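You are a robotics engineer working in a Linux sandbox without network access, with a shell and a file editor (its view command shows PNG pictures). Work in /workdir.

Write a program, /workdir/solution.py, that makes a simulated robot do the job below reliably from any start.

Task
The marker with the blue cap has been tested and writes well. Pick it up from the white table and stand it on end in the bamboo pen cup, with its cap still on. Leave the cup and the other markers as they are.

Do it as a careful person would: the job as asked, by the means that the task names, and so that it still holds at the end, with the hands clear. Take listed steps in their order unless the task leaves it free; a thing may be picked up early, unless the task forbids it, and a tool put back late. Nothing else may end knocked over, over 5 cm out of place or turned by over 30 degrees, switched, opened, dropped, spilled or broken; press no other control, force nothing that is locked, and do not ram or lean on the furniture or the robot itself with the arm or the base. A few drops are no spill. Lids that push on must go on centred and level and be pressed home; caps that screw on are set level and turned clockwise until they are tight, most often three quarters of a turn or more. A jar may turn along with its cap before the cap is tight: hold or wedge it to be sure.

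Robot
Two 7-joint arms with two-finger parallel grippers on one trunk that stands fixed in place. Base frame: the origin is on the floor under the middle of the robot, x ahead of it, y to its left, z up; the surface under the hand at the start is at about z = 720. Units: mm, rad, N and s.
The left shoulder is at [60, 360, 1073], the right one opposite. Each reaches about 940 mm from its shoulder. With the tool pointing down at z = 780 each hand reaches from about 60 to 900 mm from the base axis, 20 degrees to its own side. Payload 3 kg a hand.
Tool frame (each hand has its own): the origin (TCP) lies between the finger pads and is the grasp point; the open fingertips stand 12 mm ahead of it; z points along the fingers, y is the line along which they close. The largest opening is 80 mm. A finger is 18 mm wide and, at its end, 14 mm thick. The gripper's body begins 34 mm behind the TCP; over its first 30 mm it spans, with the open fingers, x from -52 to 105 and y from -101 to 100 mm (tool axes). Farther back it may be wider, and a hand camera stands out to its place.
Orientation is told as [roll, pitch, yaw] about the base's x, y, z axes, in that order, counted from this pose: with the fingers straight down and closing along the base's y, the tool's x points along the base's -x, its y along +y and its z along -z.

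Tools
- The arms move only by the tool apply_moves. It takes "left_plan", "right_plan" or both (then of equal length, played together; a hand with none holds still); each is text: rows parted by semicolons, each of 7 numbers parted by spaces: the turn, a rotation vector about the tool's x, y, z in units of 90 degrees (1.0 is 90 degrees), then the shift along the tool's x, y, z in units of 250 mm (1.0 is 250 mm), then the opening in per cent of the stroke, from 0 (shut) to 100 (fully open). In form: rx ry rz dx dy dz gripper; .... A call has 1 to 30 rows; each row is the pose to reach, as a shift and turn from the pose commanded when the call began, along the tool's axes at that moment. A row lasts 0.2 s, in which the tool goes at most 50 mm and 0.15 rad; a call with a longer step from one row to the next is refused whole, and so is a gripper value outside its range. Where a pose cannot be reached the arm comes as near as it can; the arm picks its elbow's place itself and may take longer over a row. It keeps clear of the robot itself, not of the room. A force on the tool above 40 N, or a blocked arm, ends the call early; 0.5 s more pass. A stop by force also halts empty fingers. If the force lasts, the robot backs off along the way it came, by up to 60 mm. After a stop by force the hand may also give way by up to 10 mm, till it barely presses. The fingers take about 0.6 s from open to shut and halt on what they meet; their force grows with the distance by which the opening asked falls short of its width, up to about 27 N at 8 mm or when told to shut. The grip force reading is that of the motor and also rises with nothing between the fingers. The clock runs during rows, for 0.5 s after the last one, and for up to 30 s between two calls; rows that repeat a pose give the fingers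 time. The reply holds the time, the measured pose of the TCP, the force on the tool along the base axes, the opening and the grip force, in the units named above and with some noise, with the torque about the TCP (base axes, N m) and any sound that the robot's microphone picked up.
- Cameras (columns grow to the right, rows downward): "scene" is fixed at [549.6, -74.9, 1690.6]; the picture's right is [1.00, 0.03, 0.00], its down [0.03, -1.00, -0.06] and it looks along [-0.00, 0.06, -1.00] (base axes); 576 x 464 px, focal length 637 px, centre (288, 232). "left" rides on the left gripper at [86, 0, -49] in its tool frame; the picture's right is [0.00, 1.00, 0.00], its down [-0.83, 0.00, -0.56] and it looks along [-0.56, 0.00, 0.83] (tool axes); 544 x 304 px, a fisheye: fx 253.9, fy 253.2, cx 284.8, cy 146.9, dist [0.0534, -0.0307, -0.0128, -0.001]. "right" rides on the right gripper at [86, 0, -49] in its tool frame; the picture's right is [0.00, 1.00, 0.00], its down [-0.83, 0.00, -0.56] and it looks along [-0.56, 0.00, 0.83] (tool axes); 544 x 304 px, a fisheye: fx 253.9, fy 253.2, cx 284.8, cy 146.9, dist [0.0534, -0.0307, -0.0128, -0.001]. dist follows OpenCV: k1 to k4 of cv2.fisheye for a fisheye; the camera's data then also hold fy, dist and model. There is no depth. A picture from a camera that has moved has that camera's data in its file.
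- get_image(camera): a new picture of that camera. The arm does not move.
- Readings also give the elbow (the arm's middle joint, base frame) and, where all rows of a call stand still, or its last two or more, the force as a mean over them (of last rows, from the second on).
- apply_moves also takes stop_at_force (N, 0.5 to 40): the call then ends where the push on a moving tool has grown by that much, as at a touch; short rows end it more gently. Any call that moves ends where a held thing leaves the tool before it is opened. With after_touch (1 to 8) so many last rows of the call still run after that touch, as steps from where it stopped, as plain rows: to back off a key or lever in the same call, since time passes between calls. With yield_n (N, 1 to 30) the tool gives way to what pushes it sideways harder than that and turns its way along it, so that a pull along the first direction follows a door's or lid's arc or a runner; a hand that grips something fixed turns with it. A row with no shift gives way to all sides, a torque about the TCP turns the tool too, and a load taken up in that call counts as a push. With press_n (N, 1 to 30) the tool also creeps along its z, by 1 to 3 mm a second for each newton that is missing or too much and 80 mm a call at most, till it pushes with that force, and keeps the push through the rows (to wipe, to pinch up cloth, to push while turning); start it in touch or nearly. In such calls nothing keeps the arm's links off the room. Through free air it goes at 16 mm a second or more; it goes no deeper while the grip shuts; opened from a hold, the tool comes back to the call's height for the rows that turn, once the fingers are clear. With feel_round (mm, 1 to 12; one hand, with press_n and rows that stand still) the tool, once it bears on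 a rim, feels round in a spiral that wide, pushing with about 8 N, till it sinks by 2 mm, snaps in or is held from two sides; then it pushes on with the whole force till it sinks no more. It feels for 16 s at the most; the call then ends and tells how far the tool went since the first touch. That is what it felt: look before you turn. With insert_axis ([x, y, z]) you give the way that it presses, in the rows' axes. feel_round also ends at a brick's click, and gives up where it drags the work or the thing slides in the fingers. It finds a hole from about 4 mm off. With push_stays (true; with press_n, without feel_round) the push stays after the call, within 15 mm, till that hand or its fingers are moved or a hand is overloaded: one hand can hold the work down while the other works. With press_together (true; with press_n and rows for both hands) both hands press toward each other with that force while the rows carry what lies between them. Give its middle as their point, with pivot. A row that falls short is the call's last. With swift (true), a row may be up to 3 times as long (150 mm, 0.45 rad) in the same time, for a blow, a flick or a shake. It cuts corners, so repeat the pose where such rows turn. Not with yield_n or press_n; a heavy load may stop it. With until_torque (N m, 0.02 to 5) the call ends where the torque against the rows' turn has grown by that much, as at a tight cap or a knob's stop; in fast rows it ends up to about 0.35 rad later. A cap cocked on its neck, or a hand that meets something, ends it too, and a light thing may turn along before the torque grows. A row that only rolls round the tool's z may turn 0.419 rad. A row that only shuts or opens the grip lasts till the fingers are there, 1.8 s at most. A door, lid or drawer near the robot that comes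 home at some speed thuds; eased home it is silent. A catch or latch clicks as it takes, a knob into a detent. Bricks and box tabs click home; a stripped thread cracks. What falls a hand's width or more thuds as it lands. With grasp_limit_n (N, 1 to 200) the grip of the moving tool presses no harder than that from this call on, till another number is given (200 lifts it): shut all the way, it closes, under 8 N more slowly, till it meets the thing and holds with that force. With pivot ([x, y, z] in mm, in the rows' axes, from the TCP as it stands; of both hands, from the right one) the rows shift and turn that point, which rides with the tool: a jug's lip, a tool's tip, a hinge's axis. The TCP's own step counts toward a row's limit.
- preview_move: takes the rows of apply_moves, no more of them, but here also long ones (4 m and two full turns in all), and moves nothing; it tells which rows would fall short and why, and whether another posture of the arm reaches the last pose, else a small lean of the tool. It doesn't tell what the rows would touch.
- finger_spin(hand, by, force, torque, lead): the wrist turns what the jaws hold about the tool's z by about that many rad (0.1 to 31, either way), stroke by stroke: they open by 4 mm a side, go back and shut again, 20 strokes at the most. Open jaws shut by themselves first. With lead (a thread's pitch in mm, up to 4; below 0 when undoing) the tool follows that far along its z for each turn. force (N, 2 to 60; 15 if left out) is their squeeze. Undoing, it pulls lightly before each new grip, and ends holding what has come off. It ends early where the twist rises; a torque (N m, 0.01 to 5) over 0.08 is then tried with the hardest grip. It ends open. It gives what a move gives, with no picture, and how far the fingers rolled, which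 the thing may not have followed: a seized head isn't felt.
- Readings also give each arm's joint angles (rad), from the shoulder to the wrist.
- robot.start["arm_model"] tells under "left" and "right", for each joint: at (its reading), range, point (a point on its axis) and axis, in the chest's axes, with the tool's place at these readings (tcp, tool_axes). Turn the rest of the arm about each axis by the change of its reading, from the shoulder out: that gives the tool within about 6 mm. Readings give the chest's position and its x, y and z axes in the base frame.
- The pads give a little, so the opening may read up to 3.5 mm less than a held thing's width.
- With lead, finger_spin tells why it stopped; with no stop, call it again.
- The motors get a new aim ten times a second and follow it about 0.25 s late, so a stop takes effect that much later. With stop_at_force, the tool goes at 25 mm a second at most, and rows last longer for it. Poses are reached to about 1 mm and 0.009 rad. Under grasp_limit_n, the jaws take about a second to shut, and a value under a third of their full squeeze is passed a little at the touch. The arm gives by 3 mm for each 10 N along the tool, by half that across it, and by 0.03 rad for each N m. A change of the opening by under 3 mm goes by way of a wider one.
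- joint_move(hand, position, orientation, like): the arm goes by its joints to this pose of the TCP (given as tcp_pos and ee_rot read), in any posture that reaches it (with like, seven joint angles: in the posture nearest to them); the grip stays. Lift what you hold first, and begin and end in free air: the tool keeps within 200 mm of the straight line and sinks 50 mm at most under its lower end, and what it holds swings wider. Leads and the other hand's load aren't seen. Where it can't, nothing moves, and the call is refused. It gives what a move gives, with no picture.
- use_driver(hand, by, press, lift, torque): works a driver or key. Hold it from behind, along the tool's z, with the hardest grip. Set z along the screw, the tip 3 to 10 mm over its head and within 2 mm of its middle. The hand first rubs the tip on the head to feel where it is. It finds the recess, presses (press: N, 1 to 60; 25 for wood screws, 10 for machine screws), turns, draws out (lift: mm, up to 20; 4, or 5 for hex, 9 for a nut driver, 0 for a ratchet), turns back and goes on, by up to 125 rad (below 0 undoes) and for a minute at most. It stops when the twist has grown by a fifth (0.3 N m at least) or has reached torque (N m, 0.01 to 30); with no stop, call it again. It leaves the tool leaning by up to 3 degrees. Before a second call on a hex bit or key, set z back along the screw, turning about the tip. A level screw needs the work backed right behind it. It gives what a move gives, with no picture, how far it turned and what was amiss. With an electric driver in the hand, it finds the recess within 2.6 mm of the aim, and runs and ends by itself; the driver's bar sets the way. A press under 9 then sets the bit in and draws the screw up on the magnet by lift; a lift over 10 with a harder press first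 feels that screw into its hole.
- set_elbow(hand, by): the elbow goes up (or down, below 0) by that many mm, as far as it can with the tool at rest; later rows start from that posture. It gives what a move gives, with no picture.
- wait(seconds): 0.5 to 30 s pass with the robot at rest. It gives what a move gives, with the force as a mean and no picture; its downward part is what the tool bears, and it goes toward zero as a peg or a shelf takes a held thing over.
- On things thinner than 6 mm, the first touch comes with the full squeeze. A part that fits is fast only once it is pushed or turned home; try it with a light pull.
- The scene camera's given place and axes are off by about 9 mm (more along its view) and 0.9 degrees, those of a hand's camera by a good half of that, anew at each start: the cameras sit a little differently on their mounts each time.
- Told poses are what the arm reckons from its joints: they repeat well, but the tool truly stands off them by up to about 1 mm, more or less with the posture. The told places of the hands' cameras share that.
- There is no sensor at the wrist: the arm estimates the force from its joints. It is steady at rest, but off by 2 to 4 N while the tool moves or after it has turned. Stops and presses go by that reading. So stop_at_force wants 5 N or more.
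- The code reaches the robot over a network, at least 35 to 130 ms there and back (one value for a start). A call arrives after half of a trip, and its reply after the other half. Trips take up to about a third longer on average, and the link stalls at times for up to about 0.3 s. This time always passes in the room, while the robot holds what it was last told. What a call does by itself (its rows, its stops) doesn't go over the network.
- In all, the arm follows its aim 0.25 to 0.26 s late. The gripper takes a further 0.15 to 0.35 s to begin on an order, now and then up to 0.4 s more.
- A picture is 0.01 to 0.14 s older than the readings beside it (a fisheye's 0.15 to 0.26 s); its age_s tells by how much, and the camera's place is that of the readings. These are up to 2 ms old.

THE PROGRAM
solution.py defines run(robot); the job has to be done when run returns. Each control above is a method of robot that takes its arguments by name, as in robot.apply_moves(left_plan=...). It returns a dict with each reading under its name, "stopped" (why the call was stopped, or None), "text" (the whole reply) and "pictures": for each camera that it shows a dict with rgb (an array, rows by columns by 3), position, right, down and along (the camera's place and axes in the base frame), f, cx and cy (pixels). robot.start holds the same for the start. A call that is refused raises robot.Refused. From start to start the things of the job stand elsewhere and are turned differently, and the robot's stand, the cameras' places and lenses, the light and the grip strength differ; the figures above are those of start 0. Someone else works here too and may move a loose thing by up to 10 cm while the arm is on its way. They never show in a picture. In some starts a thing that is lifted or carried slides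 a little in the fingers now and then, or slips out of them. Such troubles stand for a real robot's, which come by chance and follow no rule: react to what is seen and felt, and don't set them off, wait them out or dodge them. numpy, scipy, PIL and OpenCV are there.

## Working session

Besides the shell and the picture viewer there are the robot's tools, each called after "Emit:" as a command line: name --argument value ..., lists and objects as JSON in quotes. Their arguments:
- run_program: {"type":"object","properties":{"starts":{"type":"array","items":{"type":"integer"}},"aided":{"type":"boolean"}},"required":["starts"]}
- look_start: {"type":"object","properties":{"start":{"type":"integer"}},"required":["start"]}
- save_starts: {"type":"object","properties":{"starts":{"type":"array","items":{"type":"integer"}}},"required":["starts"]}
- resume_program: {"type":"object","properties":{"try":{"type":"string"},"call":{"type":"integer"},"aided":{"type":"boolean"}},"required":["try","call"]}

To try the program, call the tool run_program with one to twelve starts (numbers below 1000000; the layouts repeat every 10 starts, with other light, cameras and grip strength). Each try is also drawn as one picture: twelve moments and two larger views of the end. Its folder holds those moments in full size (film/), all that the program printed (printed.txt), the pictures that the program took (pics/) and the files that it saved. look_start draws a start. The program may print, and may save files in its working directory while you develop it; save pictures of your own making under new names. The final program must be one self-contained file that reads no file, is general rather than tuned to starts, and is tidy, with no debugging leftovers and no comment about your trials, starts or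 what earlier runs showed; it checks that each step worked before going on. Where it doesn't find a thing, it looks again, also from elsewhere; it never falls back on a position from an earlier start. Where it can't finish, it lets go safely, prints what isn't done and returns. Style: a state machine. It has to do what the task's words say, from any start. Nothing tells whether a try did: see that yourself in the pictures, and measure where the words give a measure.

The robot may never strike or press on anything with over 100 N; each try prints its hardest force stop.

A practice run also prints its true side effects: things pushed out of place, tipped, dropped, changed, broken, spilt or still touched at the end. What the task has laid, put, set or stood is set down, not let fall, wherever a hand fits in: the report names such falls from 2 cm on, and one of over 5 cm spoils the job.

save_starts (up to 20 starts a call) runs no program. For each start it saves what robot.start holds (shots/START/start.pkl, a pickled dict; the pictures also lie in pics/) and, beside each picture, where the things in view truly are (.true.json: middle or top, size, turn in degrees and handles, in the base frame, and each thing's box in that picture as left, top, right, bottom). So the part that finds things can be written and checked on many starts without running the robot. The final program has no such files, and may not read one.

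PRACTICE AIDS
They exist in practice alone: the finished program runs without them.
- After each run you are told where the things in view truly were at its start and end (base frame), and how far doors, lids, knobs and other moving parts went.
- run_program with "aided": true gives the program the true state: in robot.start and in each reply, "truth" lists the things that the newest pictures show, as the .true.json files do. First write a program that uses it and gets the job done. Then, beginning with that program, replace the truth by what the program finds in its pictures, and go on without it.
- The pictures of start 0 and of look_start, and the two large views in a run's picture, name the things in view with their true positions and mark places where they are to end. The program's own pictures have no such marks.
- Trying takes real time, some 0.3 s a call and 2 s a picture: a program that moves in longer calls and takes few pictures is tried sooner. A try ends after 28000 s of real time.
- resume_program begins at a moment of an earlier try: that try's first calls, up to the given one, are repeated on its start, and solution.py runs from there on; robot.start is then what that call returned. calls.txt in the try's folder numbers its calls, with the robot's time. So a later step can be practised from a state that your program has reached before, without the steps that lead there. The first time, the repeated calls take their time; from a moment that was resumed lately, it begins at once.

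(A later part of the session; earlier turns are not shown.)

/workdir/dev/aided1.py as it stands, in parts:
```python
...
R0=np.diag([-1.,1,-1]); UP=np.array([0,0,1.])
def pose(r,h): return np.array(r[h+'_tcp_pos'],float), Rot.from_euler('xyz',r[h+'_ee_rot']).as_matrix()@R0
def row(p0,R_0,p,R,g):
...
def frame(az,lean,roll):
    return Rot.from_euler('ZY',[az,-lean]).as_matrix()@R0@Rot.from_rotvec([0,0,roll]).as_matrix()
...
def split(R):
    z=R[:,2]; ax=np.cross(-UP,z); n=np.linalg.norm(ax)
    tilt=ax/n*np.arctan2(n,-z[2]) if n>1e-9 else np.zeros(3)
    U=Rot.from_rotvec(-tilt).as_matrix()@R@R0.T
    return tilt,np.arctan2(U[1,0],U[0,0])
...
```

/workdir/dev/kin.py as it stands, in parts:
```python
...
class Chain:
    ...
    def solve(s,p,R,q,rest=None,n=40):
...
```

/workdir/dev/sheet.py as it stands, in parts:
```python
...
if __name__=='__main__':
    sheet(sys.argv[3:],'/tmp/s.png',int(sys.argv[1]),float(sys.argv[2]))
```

```bash
cd /workdir; cat > dev/data.py <<'E'
import pickle, json, glob, numpy as np
def blue_of(things,ref):
    ms=[t for t in things if t['name']=='marker' and np.linalg.norm(np.array(t['centre'])-ref)<150]
    return min(ms,key=lambda t:np.linalg.norm(np.array(t['centre'])-ref)) if ms else None
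LAY={}
for s in range(10):
    T=json.load(open(f'/workdir/shots/{s}/pics/000_scene.true.json'))['things']
    LAY[s]=(np.array(blue_of(T,[560,0,728])['centre']),np.array([t for t in T if t['name']=='pen cup'][0]['centre']))
def shots():
    for f in sorted(glob.glob('/workdir/shots/*/start.pkl'),key=lambda f:int(f.split('/')[-2])):
        s=int(f.split('/')[-2]); d=pickle.load(open(f,'rb'))
        for c,p in d['pictures'].items(): yield dict(name=f's{s}',tag='start',cam=c,pic=p,marker=LAY[s%10][0],cup=LAY[s%10][1],read=d,role=c if c=='scene' else 'hand')
def runs(pat='00[46]_*'):
    for f in sorted(glob.glob(f'/workdir/runs/{pat}/log.pkl')):
        s=int(f.split('/')[-2].split('start')[1]); L=pickle.load(open(f,'rb'))
        w=[e['cam'] for e in L if e['tag']=='near']
        if not w: continue
        for e in L: yield dict(e,name=f.split('/')[-2],marker=LAY[s%10][0],cup=LAY[s%10][1],role='scene' if e['cam']=='scene' else 'work' if e['cam']==w[0] else 'watch',work=w[0])
E
cat > dev/view0.py <<'E'
import numpy as np, cv2
class View:
    def __init__(s,p):
        s.origin=np.array(p['position'],float); s.axes=np.array([p['right'],p['down'],p['along']],float)
        s.f=np.array([p['f'],p.get('fy',p['f'])]); s.c=np.array([p['cx'],p['cy']]); s.dist=p.get('dist') if p.get('model')=='fisheye' else None
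        rgb=cv2.GaussianBlur(p['rgb'].astype(np.float32),(0,0),.8); s.rgb=rgb
        g=rgb.mean(2); bright=g>np.percentile(g,50); s.white=np.median(rgb[bright],axis=0)
        s.n=rgb/s.white
    def project(s,P):
        q=(np.asarray(P,float)-s.origin)@s.axes.T; r=np.hypot(q[...,0],q[...,1])+1e-9
        if s.dist is None: k=1/np.maximum(q[...,2],1e-3)
        else:
            t=np.arctan2(r,q[...,2]); k=t*np.polyval([*s.dist[::-1],1],t*t)/r
        return q[...,:2]*k[...,None]*s.f+s.c
    def sample(s,im,P):
        uv=s.project(P).astype(np.float32)
        return cv2.remap(im,uv[...,0],uv[...,1],cv2.INTER_LINEAR)
E
cat > /tmp/v.py <<'E'
import sys; sys.path.insert(0,'dev'); from data import *; from view0 import *
tiles=[]
E=[e for e in shots() if e['cam']=='scene'][:20]+[e for e in runs('006_*') if e['tag']=='watch' and e['role']=='watch'][:8]+[e for e in runs('006_*') if e['tag']=='pre' and e['role']=='work'][:8]
for e in E:
    v=View(e['pic']); X,Y=np.meshgrid(np.arange(-100,100,.8),np.arange(-35,35,.8)); P=np.stack([X+e['marker'][0],Y+e['marker'][1],X*0+728.5],-1)
    n=v.sample(v.n,P); b=np.log((n[...,2]+.03)/(np.maximum(n[...,0],n[...,1])+.03))
    tiles.append(np.hstack([np.clip(n*200,0,255),np.repeat(np.clip(b*500+40,0,255)[...,None],3,2)]).astype(np.uint8))
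cv2.imwrite('/tmp/s.png',np.vstack([np.hstack(tiles[i:i+3]) for i in range(0,36,3)])[:,:,::-1])
# colour of cup / ruler / floor
for e in list(shots())[:36]:
    v=View(e['pic']); a=np.linspace(0,6.28,40)[None]; c=e['cup']
    if e['cam']=='scene': continue
    d=v.origin[:2]-c[:2]; d/=np.linalg.norm(d); P=np.array([[[*(c[:2]+d*37),z] for z in np.arange(750,810,3)]])
    n=v.sample(v.n,P)[0].mean(0)
    P=np.array([[[e['marker'][0]-46,e['marker'][1]+290+y,723] for y in np.arange(-100,100,5)]]); r=np.median(v.sample(v.n,P)[0],axis=0)
    f=lambda n:np.round([n[1],np.log((n[0]+.02)/(n[1]+.02)),np.log((n[2]+.02)/(n[1]+.02))],2)
    if int(e['name'][1:])<7: print(e['name'],e['cam'],v.white.round(),'cup',f(n),'ruler',f(r))
E
python3 /tmp/v.py
```

```text
s0 right [ 97. 101. 101.] cup [ 0.5   0.17 -0.37] ruler [ 0.78  0.18 -0.98]
s0 left [108. 119. 122.] cup [ 0.58  0.16 -0.36] ruler [0. 0. 0.]
s1 right [144. 145. 139.] cup [ 0.5   0.15 -0.34] ruler [ 0.83  0.18 -0.94]
s1 left [149. 155. 149.] cup [ 0.62  0.16 -0.35] ruler [ 0.77  0.18 -0.93]
s2 right [108. 109. 108.] cup [ 0.56  0.16 -0.38] ruler [ 0.83  0.18 -0.97]
s2 left [118. 126. 127.] cup [ 0.59  0.16 -0.37] ruler [ 0.75  0.18 -0.92]
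s3 right [104. 104.  97.] cup [ 0.53  0.16 -0.38] ruler [ 0.91  0.19 -0.94]
s3 left [113. 117. 113.] cup [ 0.57  0.17 -0.36] ruler [0. 0. 0.]
s4 right [100. 108. 104.] cup [ 0.59  0.15 -0.37] ruler [ 0.88  0.18 -0.97]
s4 left [128. 138. 135.] cup [ 0.55  0.14 -0.3 ] ruler [ 0.77  0.19 -0.92]
s5 right [118. 119. 111.] cup [ 0.54  0.14 -0.35] ruler [ 0.81  0.2  -1.02]
s5 left [130. 135. 126.] cup [ 0.61  0.14 -0.34] ruler [0. 0. 0.]
s6 right [101. 108. 110.] cup [ 0.57  0.17 -0.38] ruler [ 0.89  0.18 -0.94]
s6 left [118. 117. 112.] cup [ 0.57  0.18 -0.38] ruler [ 0.76  0.19 -0.95]
```

View /tmp/s.png

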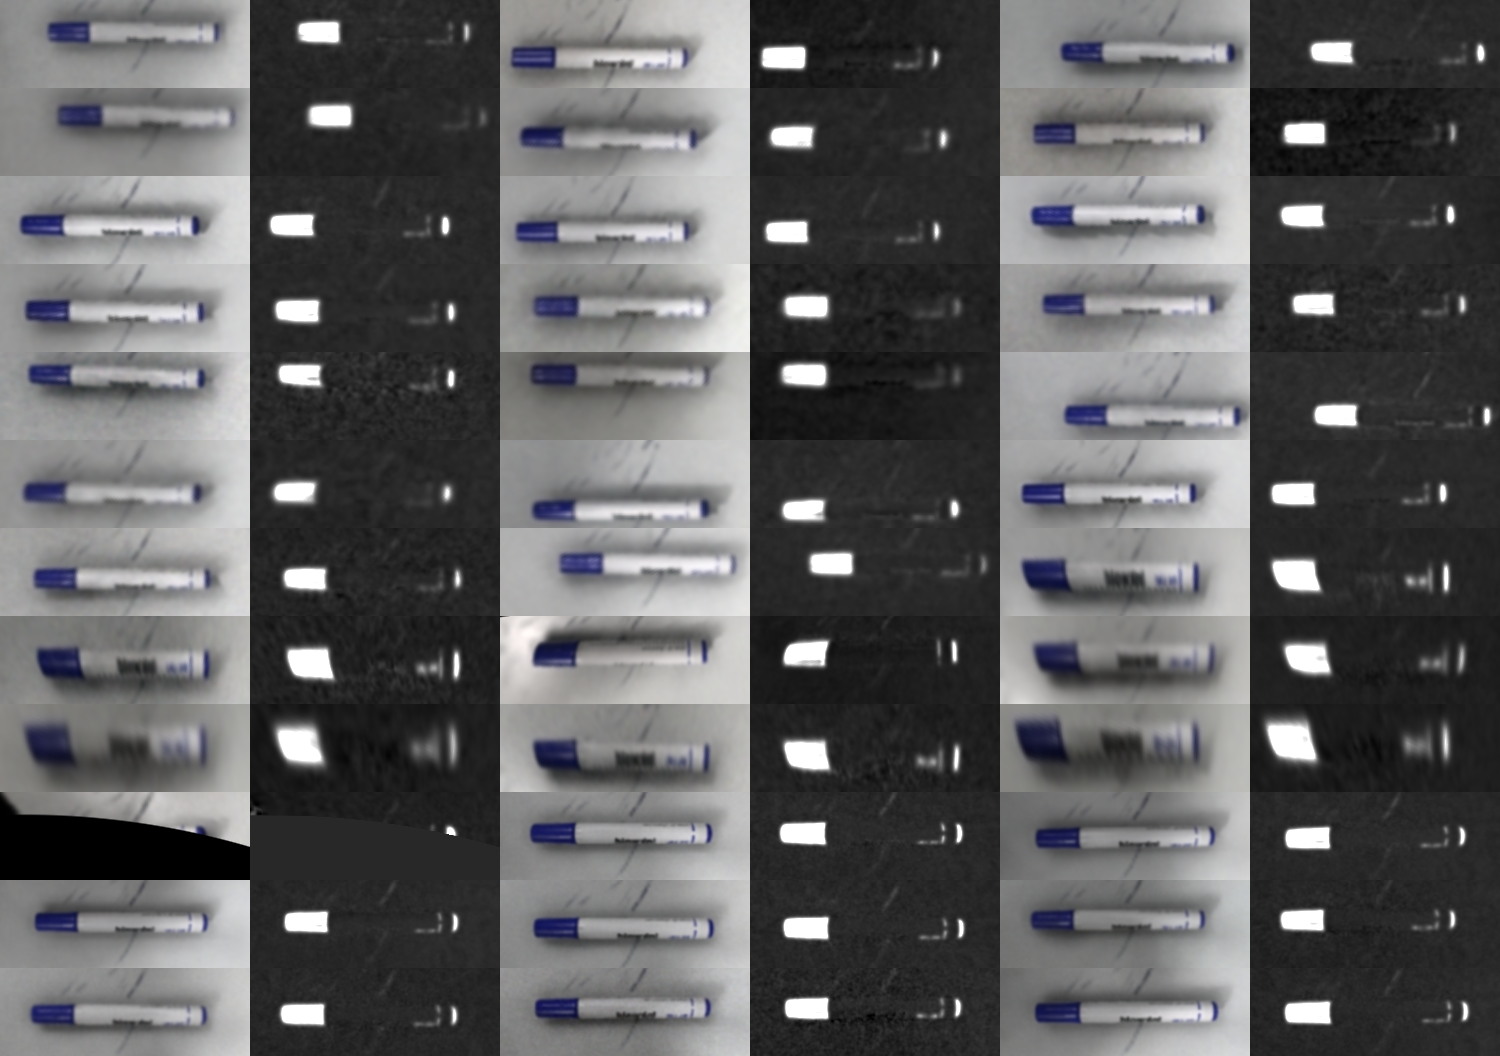

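```bash
cd /workdir; cat > /tmp/v.py <<'E'
import sys; sys.path.insert(0,'dev'); from data import *; from view0 import *
from scipy.spatial.transform import Rotation as Rot
R0=np.diag([-1.,1,-1])
def pose(r,h): return np.array(r[h+'_tcp_pos'],float), Rot.from_euler('xyz',r[h+'_ee_rot']).as_matrix()@R0
E=list(runs('006_*')); tiles=[]
for tag,n in (('down',2),('stage',4),('hover',4)):
  for e in [e for e in E if e['tag']==tag and e['role']=='watch'][::3][:n]:
    v=View(e['pic']); p,R=pose(e['read'],e['work'])
    X,Z=np.meshgrid(np.arange(-140,160,1.),np.arange(-170,130,1.)); P=p+X[...,None]*R[:,0]+Z[...,None]*R[:,2]
    n_=v.sample(v.n,P); b=np.log((n_[...,2]+.03)/(np.maximum(n_[...,0],n_[...,1])+.03))
    im=np.clip(n_*200,0,255).astype(np.uint8)
    for k in range(-150,160,50):
        for j in range(-150,160,50): cv2.circle(im,(k+140,j+170),1,(255,0,0) if k or j else (0,255,0),-1)
    tiles+= [im,np.repeat(np.clip(b*500+40,0,255)[...,None],3,2).astype(np.uint8)] if tag!='down' else [im]
tiles=tiles[:18]
cv2.imwrite('/tmp/s.png',np.vstack([np.hstack(tiles[i:i+6]) for i in range(0,18,6)])[:,:,::-1])
E
python3 /tmp/v.py
```

```text
(no output)
```

View /tmp/s.png

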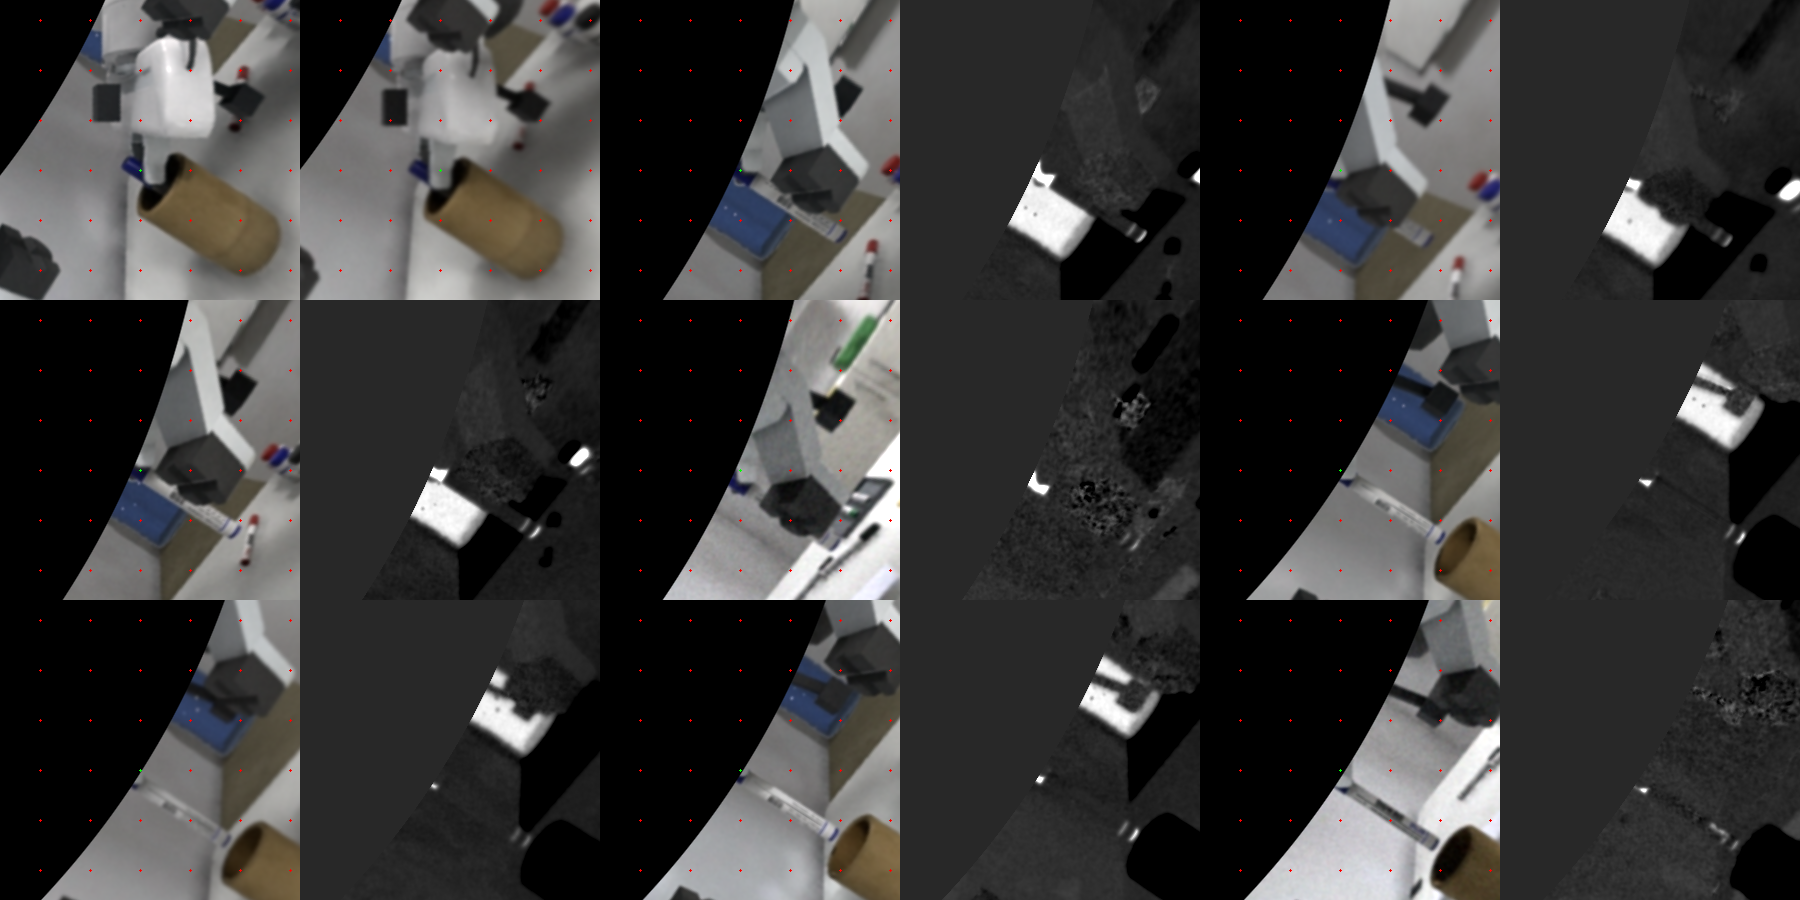

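```bash
cd /workdir; cat > dev/p1_head.py <<'E'
"""Stand the blue-capped marker on end in the bamboo pen cup.

One hand takes the lying marker near an end with a leaning grip, swings it
upright and lowers it into the cup until it feels the bottom. The other hand
watches from the side. Units are mm, rad and N, in the base frame.
"""
from collections import namedtuple

import cv2
import numpy as np
from scipy.spatial.transform import Rotation

UP = np.array([0.0, 0.0, 1.0])
FINGERS_DOWN = np.diag([-1.0, 1.0, -1.0])

# Sizes of the things.
TABLE_Z = 720.0
MARKER_LENGTH, MARKER_RADIUS = 138.0, 8.5
CAP_LENGTH, PLUG_LENGTH = 34.0, 4.0
CAP_TO_PLUG = MARKER_LENGTH - (CAP_LENGTH + PLUG_LENGTH) / 2
CUP_RADIUS, CUP_HEIGHT, CUP_BOTTOM = 37.0, 107.0, 9.0
LYING_Z = TABLE_Z + MARKER_RADIUS
RIM_Z = TABLE_Z + CUP_HEIGHT

Pose = namedtuple("Pose", "at axes")
Marker = namedtuple("Marker", "cap bearing spread")    # cap's middle, way to the tail
Cup = namedtuple("Cup", "foot weight")                 # weight: inverse covariance
Wall = namedtuple("Wall", "normal distance")


def heading(angle):
    """The level unit vector(s) at this bearing."""
    return np.stack([np.cos(angle), np.sin(angle), np.zeros_like(angle)], -1)


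def bearing_of(vector):
    return np.arctan2(vector[..., 1], vector[..., 0])


def wrapped(angle):
    return (angle + np.pi) % (2 * np.pi) - np.pi


def level_distance(a, b):
    return np.linalg.norm((a - b)[..., :2], axis=-1)


E
cat > dev/p2_see.py <<'E'
# ---------------------------------------------------------------- seeing

class View:
    """One picture: its camera's geometry and its white-balanced colour maps."""

    def __init__(self, picture):
        self.origin = np.array(picture["position"], float)
        self.axes = np.array([picture[k] for k in ("right", "down", "along")], float)
        self.focal = np.array([picture["f"], picture.get("fy", picture["f"])], float)
        self.centre = np.array([picture["cx"], picture["cy"]], float)
        self.lens = None
        if picture.get("model") == "fisheye":
            self.lens = [*picture["dist"][::-1], 1.0]

        rgb = cv2.GaussianBlur(np.float32(picture["rgb"]), (0, 0), 0.8)
        grey = rgb.mean(2)
        rgb /= np.maximum(np.median(rgb[grey >= np.median(grey)], axis=0), 1)
        red, green, blue = np.log(rgb + 0.06).transpose(2, 0, 1)
        self.light = (red + green + blue) / 3
        self.blue = blue - np.maximum(red, green)
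        self.warm, self.yellow = red - green, green - blue

    def project(self, points):
        local = (points - self.origin) @ self.axes.T
        if self.lens is None:
            scale = 1 / np.maximum(local[..., 2], 1e-3)
        else:
            off_axis = np.hypot(local[..., 0], local[..., 1]) + 1e-9
            angle = np.minimum(np.arctan2(off_axis, local[..., 2]), 1.4)
            scale = angle * np.polyval(self.lens, angle ** 2) / off_axis
        return local[..., :2] * scale[..., None] * self.focal + self.centre

    def on_level(self, pixel, z):
        """Where the ray through a pixel meets the height z; None if it doesn't."""
        flat = (pixel - self.centre) / self.focal
        local = np.append(flat, 1.0)
        if self.lens is not None:
            radius = angle = np.linalg.norm(flat) + 1e-9
            for _ in range(6):
                angle = min(radius / np.polyval(self.lens, angle ** 2), 1.4)
            local = np.append(flat / radius * np.sin(angle), np.cos(angle))
        ray = local @ self.axes
        if ray[2] > -0.05 or z >= self.origin[2]:
            return None
        return self.origin + ray * (z - self.origin[2]) / ray[2]

    def shows(self, points):
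        pixels = self.project(points)
        inside = ((pixels > 1) & (pixels < np.array(self.blue.shape[::-1]) - 2)).all(-1)
        if self.lens is not None:
            inside &= np.linalg.norm((pixels - self.centre) / self.focal, axis=-1) < 1.05
        return inside

    def sample(self, image, points):
        """The values of one of the maps at points in space; 0 outside the picture."""
        pixels = np.float32(np.clip(self.project(points), -1e4, 1e4))
        pixels = pixels.reshape(-1, points.shape[-2], 2)
        return cv2.remap(image, pixels, None, cv2.INTER_LINEAR).reshape(points.shape[:-1])

    def range_to(self, point):
        return np.linalg.norm(point - self.origin)

    def pixel_size(self, point):
        return self.range_to(point) / self.focal[0]

    def spread(self, point):
        """How far the camera's mounting may misplace a point, across the view."""
        shift, turn = (5.0, 0.009) if self.lens is None else (3.0, 0.005)
        return np.hypot(shift, turn * self.range_to(point))

    def patches(self, mask, z):
        """(place at height z, area in mm^2, pixel) of each patch over the workspace."""
        _, _, stats, middles = cv2.connectedComponentsWithStats(np.uint8(mask))
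        for pixels, middle in zip(stats[1:, cv2.CC_STAT_AREA], middles[1:]):
            place = self.on_level(middle, z) if pixels >= 15 else None
            if place is not None and 200 < place[0] < 1150 and abs(place[1]) < 750:
                yield place, pixels * self.pixel_size(place) ** 2, middle


def lying_grid(origin, bearings, along, across):
    """Points [bearing, along, across] on level strips that start at origin."""
    bearings = np.reshape(bearings, (-1, 1, 1))
    return (origin + heading(bearings) * np.reshape(along, (-1, 1, 1))
            + heading(bearings + np.pi / 2) * np.reshape(across, (-1, 1)))


def find_marker(view):
    """The lying marker: an oblong blue cap in line with a pale barrel and a blue plug."""
    bearings = np.radians(np.arange(0, 360, 1.5))
    lengths = CAP_TO_PLUG + np.arange(-9.0, 9.1, 1.5)
    middle = [-4.0, 0.0, 4.0]
    best, best_score = None, 0.0
    for cap, area, _ in view.patches(view.blue > 0.27, LYING_Z):
        steepness = (view.origin[2] - LYING_Z) / view.range_to(cap)
        if not 250 < area < 1100 or steepness < 0.4:
            continue
        beside = MARKER_RADIUS / steepness + 2 * view.pixel_size(cap) + 2

        def look(image, along, across):
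            return view.sample(image, lying_grid(cap, bearings, along, across))

        inside = look(view.blue, [-12, -6, 0, 6, 12], middle).mean((1, 2))
        around = look(view.blue, [-8, 0, 8], [-beside, beside]).mean((1, 2))
        oblong = (inside - 2 * around) / inside.max()
        barrel = np.arange(30.0, 100.0, 5)
        pale = np.median(look(view.light, barrel, middle), axis=(1, 2)) > -1.0
        plain = np.abs(np.median(look(view.blue, barrel, middle), axis=(1, 2))) < 0.08
        plug = look(view.blue, lengths, middle).mean(2) - np.maximum.reduce([
            look(view.blue, lengths, [-beside - 3, beside + 3]).max(2),
            look(view.blue, lengths + 12, middle).mean(2),
            look(view.blue, lengths - 7, middle).mean(2) / 2])
        score = plug * (oblong * (oblong > 0.75) * pale * plain)[:, None]
        score *= view.shows(lying_grid(cap, bearings, lengths + 3, [0]))[..., 0]
        if score.max() <= max(best_score, 0.05):
            continue
        best_score = score.max()
        i, j = np.unravel_index(score.argmax(), score.shape)
        patch = lying_grid(cap, bearings[i], lengths[j] + np.arange(-4.0, 4.1),
                           np.arange(-beside, beside))[0]
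        weights = view.sample(view.blue, patch)
        weights = np.maximum(weights - weights.max() / 2, 0)
        tail = np.tensordot(weights, patch, 2) / weights.sum()
        best = Marker(cap, bearing_of(tail - cap), view.spread(cap) / steepness)
    return best


def cup_outline(view, feet, margin):
    """Points [place, n] round the silhouettes of cups at feet, grown by margin."""
    radius, low, high = CUP_RADIUS + margin, -margin, CUP_HEIGHT + margin
    facing = bearing_of(view.origin - feet)[:, None]
    half = np.arccos(np.minimum(CUP_RADIUS / level_distance(view.origin, feet), 1))[:, None]
    arc, side = np.linspace(-1, 1, 20), np.linspace(low, high, 14)[1:-1]
    top = half + (arc + 1) * (np.pi - half) if view.origin[2] > RIM_Z else -arc * half
    angles = facing + np.hstack([arc * half, half + 0 * side, top, -half + 0 * side])
    heights = np.concatenate([low + 0 * arc, side, high + 0 * arc, side[::-1]])
    return feet[:, None] + radius * heading(angles) + heights[:, None] * UP


def cup_match(view, bamboo, feet, margin):
    """The share of each outline's visible part that has bamboo inside and none outside."""
    outline = cup_outline(view, feet, 0.0)
    pixels = view.project(outline)
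    pieces = np.linalg.norm(np.roll(pixels, 1, 1) - np.roll(pixels, -1, 1), axis=2)
    seen = pieces * view.shows(outline)
    contrast = sum(view.sample(bamboo, cup_outline(view, feet, -m))
                   - view.sample(bamboo, cup_outline(view, feet, m))
                   for m in (margin, 2 * margin)) / 2
    return (contrast * seen).sum(1) / np.maximum(seen.sum(1), 0.35 * pieces.sum(1))


def find_cup(view):
    """The standing cup, by fitting its silhouette to the bamboo-coloured patches."""
    hue_fits = (view.warm > 0.3 * view.yellow) & (view.warm < view.yellow)
    seeds = cv2.morphologyEx(np.uint8(hue_fits & (view.yellow > 0.17)),
                             cv2.MORPH_OPEN, np.ones((3, 3), np.uint8))
    bamboo = np.clip(view.yellow / 0.16 - 0.4, 0, 1) * np.clip((0.8 - view.yellow) / 0.2, 0, 1)
    steps = np.mgrid[-4:5, -4:5, 0:1].reshape(3, -1).T
    best, best_match = None, 0.45
    for place, area, pixel in view.patches(seeds, TABLE_Z + CUP_HEIGHT * 0.7):
        if area < 500:
            continue
        places = [view.on_level(pixel, z) for z in np.linspace(TABLE_Z + 20, RIM_Z, 9)]
        feet = np.array([[*p[:2], TABLE_Z] for p in places if p is not None])
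        fine = max(1.5, 1.3 * view.pixel_size(place))
        for step, margin in ((10, 7), (6, 5), (2.5, fine), (0.8, fine)):
            feet = feet[cup_match(view, bamboo, feet, margin).argmax()] + step * steps
        match = cup_match(view, bamboo, feet, fine)
        foot = feet[match.argmax()]
        rind = cup_outline(view, foot[None], -5.0)
        rind = rind[view.shows(rind) & (view.sample(bamboo, rind) > 0.5)]
        if match.max() > best_match and len(rind) and view.sample(np.float32(hue_fits), rind).mean() > 0.5:
            best, best_match = foot, match.max()
    if best is None:
        return None
    middle = best + UP * CUP_HEIGHT / 2
    along = heading(bearing_of(best - view.origin))[:2]
    steepness = max((view.origin[2] - middle[2]) / view.range_to(middle), 0.3)
    weight = np.eye(2) - (1 - steepness ** 2) * np.outer(along, along)
    return Cup(best, weight / view.spread(middle) ** 2)


def merged(cups):
    """One cup from several sightings; those far from the surest one are left out."""
    cups = [cup for cup in cups if cup is not None]
    if not cups:
        return None
    surest = max(cups, key=lambda cup: np.trace(cup.weight))
    cups = [cup for cup in cups if level_distance(cup.foot, surest.foot) < 40]
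    weight = sum(cup.weight for cup in cups)
    middle = np.linalg.solve(weight, sum(cup.weight @ cup.foot[:2] for cup in cups))
    return Cup(np.append(middle, TABLE_Z), weight)


def find_wall(view, cup):
    """The table's far edge, where the wall begins: a long dark line beyond the cup."""
    bearings = np.radians(np.arange(-20, 20.1, 1.0))
    beyond = np.arange(CUP_RADIUS - 20, 480, 3.0)
    grid = lying_grid(cup.foot, bearings, beyond, np.arange(-400.0, 401, 16))
    light, seen = view.sample(view.light, grid), view.shows(grid)
    seen = seen[:, :-10] & seen[:, 10:]
    dip = np.minimum(light[:, :-10], light[:, 10:]) - light[:, 5:-5]
    share = ((dip > 0.03) & seen).sum(2) / np.maximum(seen.sum(2), 25)
    depth = (np.clip(dip, 0, 0.3) * seen).sum(2) * (share > 0.6)
    if not depth.any():
        return None
    i, j = np.unravel_index(depth.argmax(), depth.shape)
    normal = heading(bearings[i])
    return Wall(normal, normal @ cup.foot + beyond[j + 5])


E
cat > dev/evalsee.py <<'E'
import sys,time,collections; sys.path.insert(0,'/workdir/dev'); from data import *
exec(open('/workdir/dev/p1_head.py').read()+open('/workdir/dev/p2_see.py').read())
np.set_printoptions(precision=1,suppress=True)
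st=collections.defaultdict(lambda:collections.defaultdict(list)); tt=collections.Counter()
import itertools
for e in itertools.chain(shots(),runs()):
    t=time.time(); v=View(e['pic']); t1=time.time(); m=find_marker(v); t2=time.time(); c=find_cup(v); t3=time.time()
    tt['view']+=t1-t; tt['m']+=t2-t1; tt['c']+=t3-t2; tt['n']+=1
    k=(e['tag'],e['role']); S=st[k]; S['n'].append(1); cap=e['marker']-[55,0,0]
    lying=e['tag'] in('start','watch','pre','near')
    if lying and v.shows(np.array([cap-[17,0,0],cap+[125,0,0]])).all():
        S['mv'].append(1)
        if m is None and e['tag'] in ('start','watch'): print('miss marker',e['name'],k,e['cam'],round((v.origin[2]-728)/v.range_to(cap),2))
    if m is not None:
        err=[*(m.cap-cap)[:2],np.degrees(m.bearing)]
        if lying and abs(err[2])<10 and np.hypot(*err[:2])<40: S['m'].append(err)
        elif e['tag'] not in ('lift','shut'): print('FALSE marker',e['name'],k,e['cam'],m)
    if c is not None:
        err=(c.foot-e['cup'])[:2]
        if np.hypot(*err)<40: S['c'].append([*err,np.sqrt(err@c.weight@err)])
        else: print('FALSE cup',e['name'],k,e['cam'],c.foot,e['cup'])
    elif k in(('start','scene'),('stage','work'),('end','work')) or e['role']=='watch': print('miss cup',e['name'],k)
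    if e['tag']=='start':
        t=time.time(); w=find_wall(v,Cup(np.array([*e['cup'][:2],720.]),None)); tt['w']+=time.time()-t
        if w is not None: S['w'].append([(w.distance-w.normal[1]*e['cup'][1])/w.normal[0]-e['marker'][0]+534,np.degrees(bearing_of(w.normal))])
for k,S in st.items():
    f=lambda a: f"{len(a):3d} mean{np.mean(a,0)} sd{np.std(a,0)} max{np.abs(a).max(0)}" if a else '  0'
    print(k,len(S['n']),'| M',len(S['mv']),f(S['m']),'| C',f(S['c']), '| W '+f(S['w']) if S['w'] else '')
print(tt)
E
python3 dev/evalsee.py
```

```text
miss marker s1 ('start', 'hand') right 0.91
miss cup 004_start1 ('stage', 'work')
miss cup 004_start5 ('stage', 'work')
miss cup 006_start0 ('stage', 'work')
miss cup 006_start11 ('stage', 'work')
miss cup 006_start2 ('stage', 'work')
miss cup 006_start3 ('stage', 'work')
FALSE cup 006_start6 ('in', 'watch') right [246.2 442.  720. ] [817. -26. 773.]
FALSE cup 006_start6 ('down', 'watch') right [245.8 441.7 720. ] [817. -26. 773.]
miss cup 006_start7 ('stage', 'work')
miss marker 006_start8 ('watch', 'work') right 0.87
miss cup 006_start8 ('stage', 'work')
miss cup 006_start9 ('stage', 'work')
FALSE cup 006_start9 ('down', 'watch') right [225.5 486.8 720. ] [810.  56. 773.]
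('start', 'scene') 20 | M 20  20 mean[0.2 1.  0.3] sd[12.3  9.9  0.5] max[23.8 20.9  1.6] | C  20 mean[1.8 2.2 1.3] sd[11.7  8.6  0.7] max[27.1 17.5  3.2] | W   9 mean[955.2   0.6] sd[13.7  0.7] max[981.   1.]
('start', 'hand') 40 | M 26  31 mean[ 0.8  0.5 -0.1] sd[4.6 3.9 0.5] max[11.6  7.7  1.2] | C  40 mean[ 1.3 -0.8  1.3] sd[4.6 5.7 0.7] max[11.2 14.8  2.9] | W  40 mean[958.3  -0.1] sd[7.7 0.5] max[973.   1.]
('watch', 'scene') 14 | M 14  14 mean[-1.3 -2.   0.4] sd[11.5  8.9  0.5] max[20.8 17.3  1.6] | C  14 mean[ 0.1 -0.5  1.1] sd[9.8 7.6 0.6] max[20.9 12.8  2.1] 
('watch', 'work') 14 | M 10  10 mean[ 1.3  1.7 -0.1] sd[4.2 4.  0.4] max[8.6 7.5 0.7] | C  14 mean[1.9 1.4 1. ] sd[3.7 3.4 0.5] max[9.5 6.4 1.9] 
('watch', 'watch') 14 | M 13  13 mean[-2.7 -1.4  0.3] sd[6.  3.8 0.8] max[11.9  8.   1.5] | C  14 mean[ 0.8 -1.4  1.1] sd[4.  4.6 0.4] max[8.2 8.1 1.9] 
('pre', 'scene') 14 | M 14   8 mean[-0.8 -1.   0.2] sd[11.8  8.3  0.7] max[20.6 17.   1.6] | C  14 mean[ 0.  -0.4  1.1] sd[9.8 7.7 0.6] max[20.9 12.   2.1] 
('pre', 'work') 14 | M 14  14 mean[-0.  -1.1 -0.1] sd[1.7 2.1 0.4] max[3.1 3.9 0.9] | C   0 
('pre', 'watch') 14 | M 13  13 mean[-2.7 -1.6  0.3] sd[6.  3.9 0.6] max[11.6  8.7  1.2] | C  14 mean[ 0.6 -1.4  1.2] sd[4.2 4.9 0.4] max[8.8 8.4 1.9] 
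('near', 'work') 14 | M 14  14 mean[-0.5 -1.   0.2] sd[1.7 2.2 0.9] max[3.2 4.  3.2] | C   0 
('shut', 'work') 14 | M 0   0 | C   0 
('lift', 'scene') 14 | M 0   0 | C  14 mean[-0.1 -0.4  1.1] sd[10.   7.7  0.6] max[20.9 12.6  2.1] 
('lift', 'work') 14 | M 0   0 | C   0 
('lift', 'watch') 14 | M 0   0 | C  14 mean[ 0.8 -2.3  1.3] sd[4.2 5.4 0.5] max[8.5 9.5 2. ] 
('stage', 'scene') 14 | M 0   0 | C  14 mean[-0.3 -0.6  1.1] sd[10.   7.5  0.6] max[21.1 12.3  2.1] 
('stage', 'work') 14 | M 0   0 | C   5 mean[1.1 2.2 1. ] sd[4.4 4.2 0.8] max[9.9 8.8 2.3] 
('stage', 'watch') 14 | M 0   0 | C  14 mean[ 0.6 -1.3  1.2] sd[4.3 5.  0.5] max[8.4 9.3 2. ] 
('hover', 'scene') 14 | M 0   0 | C   3 mean[ 1.2 -5.3  1.5] sd[10.8  7.8  0.3] max[16.1 14.   1.8] 
('hover', 'work') 14 | M 0   0 | C   0 
('hover', 'watch') 14 | M 0   0 | C  14 mean[ 0.7 -1.1  1.2] sd[4.1 4.6 0.4] max[8.4 8.4 1.8] 
('in', 'scene') 2 | M 0   0 | C   0 
('in', 'work') 14 | M 0   0 | C  11 mean[3.7 1.6 1.4] sd[4.5 2.9 0.6] max[8.8 8.1 2.7] 
('in', 'watch') 14 | M 0   0 | C  13 mean[ 0.1 -1.7  1.1] sd[4.  4.4 0.5] max[8.3 8.1 2. ] 
('down', 'scene') 2 | M 0   0 | C   0 
('down', 'work') 14 | M 0   0 | C  13 mean[2.7 0.5 0.8] sd[3.7 2.3 0.3] max[9.4 4.9 1.2] 
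('down', 'watch') 14 | M 0   0 | C  12 mean[ 0.5 -2.2  1.1] sd[3.6 4.4 0.5] max[7.8 8.5 1.9] 
('open', 'work') 14 | M 0   0 | C  13 mean[3.  0.4 0.8] sd[3.7 2.4 0.3] max[9.3 4.9 1.2] 
('open', 'watch') 2 | M 0   0 | C   2 mean[1.1 2.1 1.3] sd[2.7 6.3 0.3] max[3.8 8.3 1.6] 
('end', 'scene') 14 | M 0   0 | C  14 mean[ 0.1 -0.4  1.1] sd[10.   7.5  0.6] max[21.6 11.7  2.1] 
('end', 'work') 14 | M 0   0 | C  14 mean[6.4 1.2 1.2] sd[5.  3.9 0.6] max[15.7  9.5  2.2] 
('end', 'watch') 14 | M 0   0 | C  14 mean[ 0.7 -1.7  1.2] sd[4.  4.8 0.4] max[7.8 9.1 2. ] 
Counter({'n': 416, 'c': 11.129778146743774, 'view': 3.527322292327881, 'w': 2.8237524032592773, 'm': 2.0527303218841553})
```

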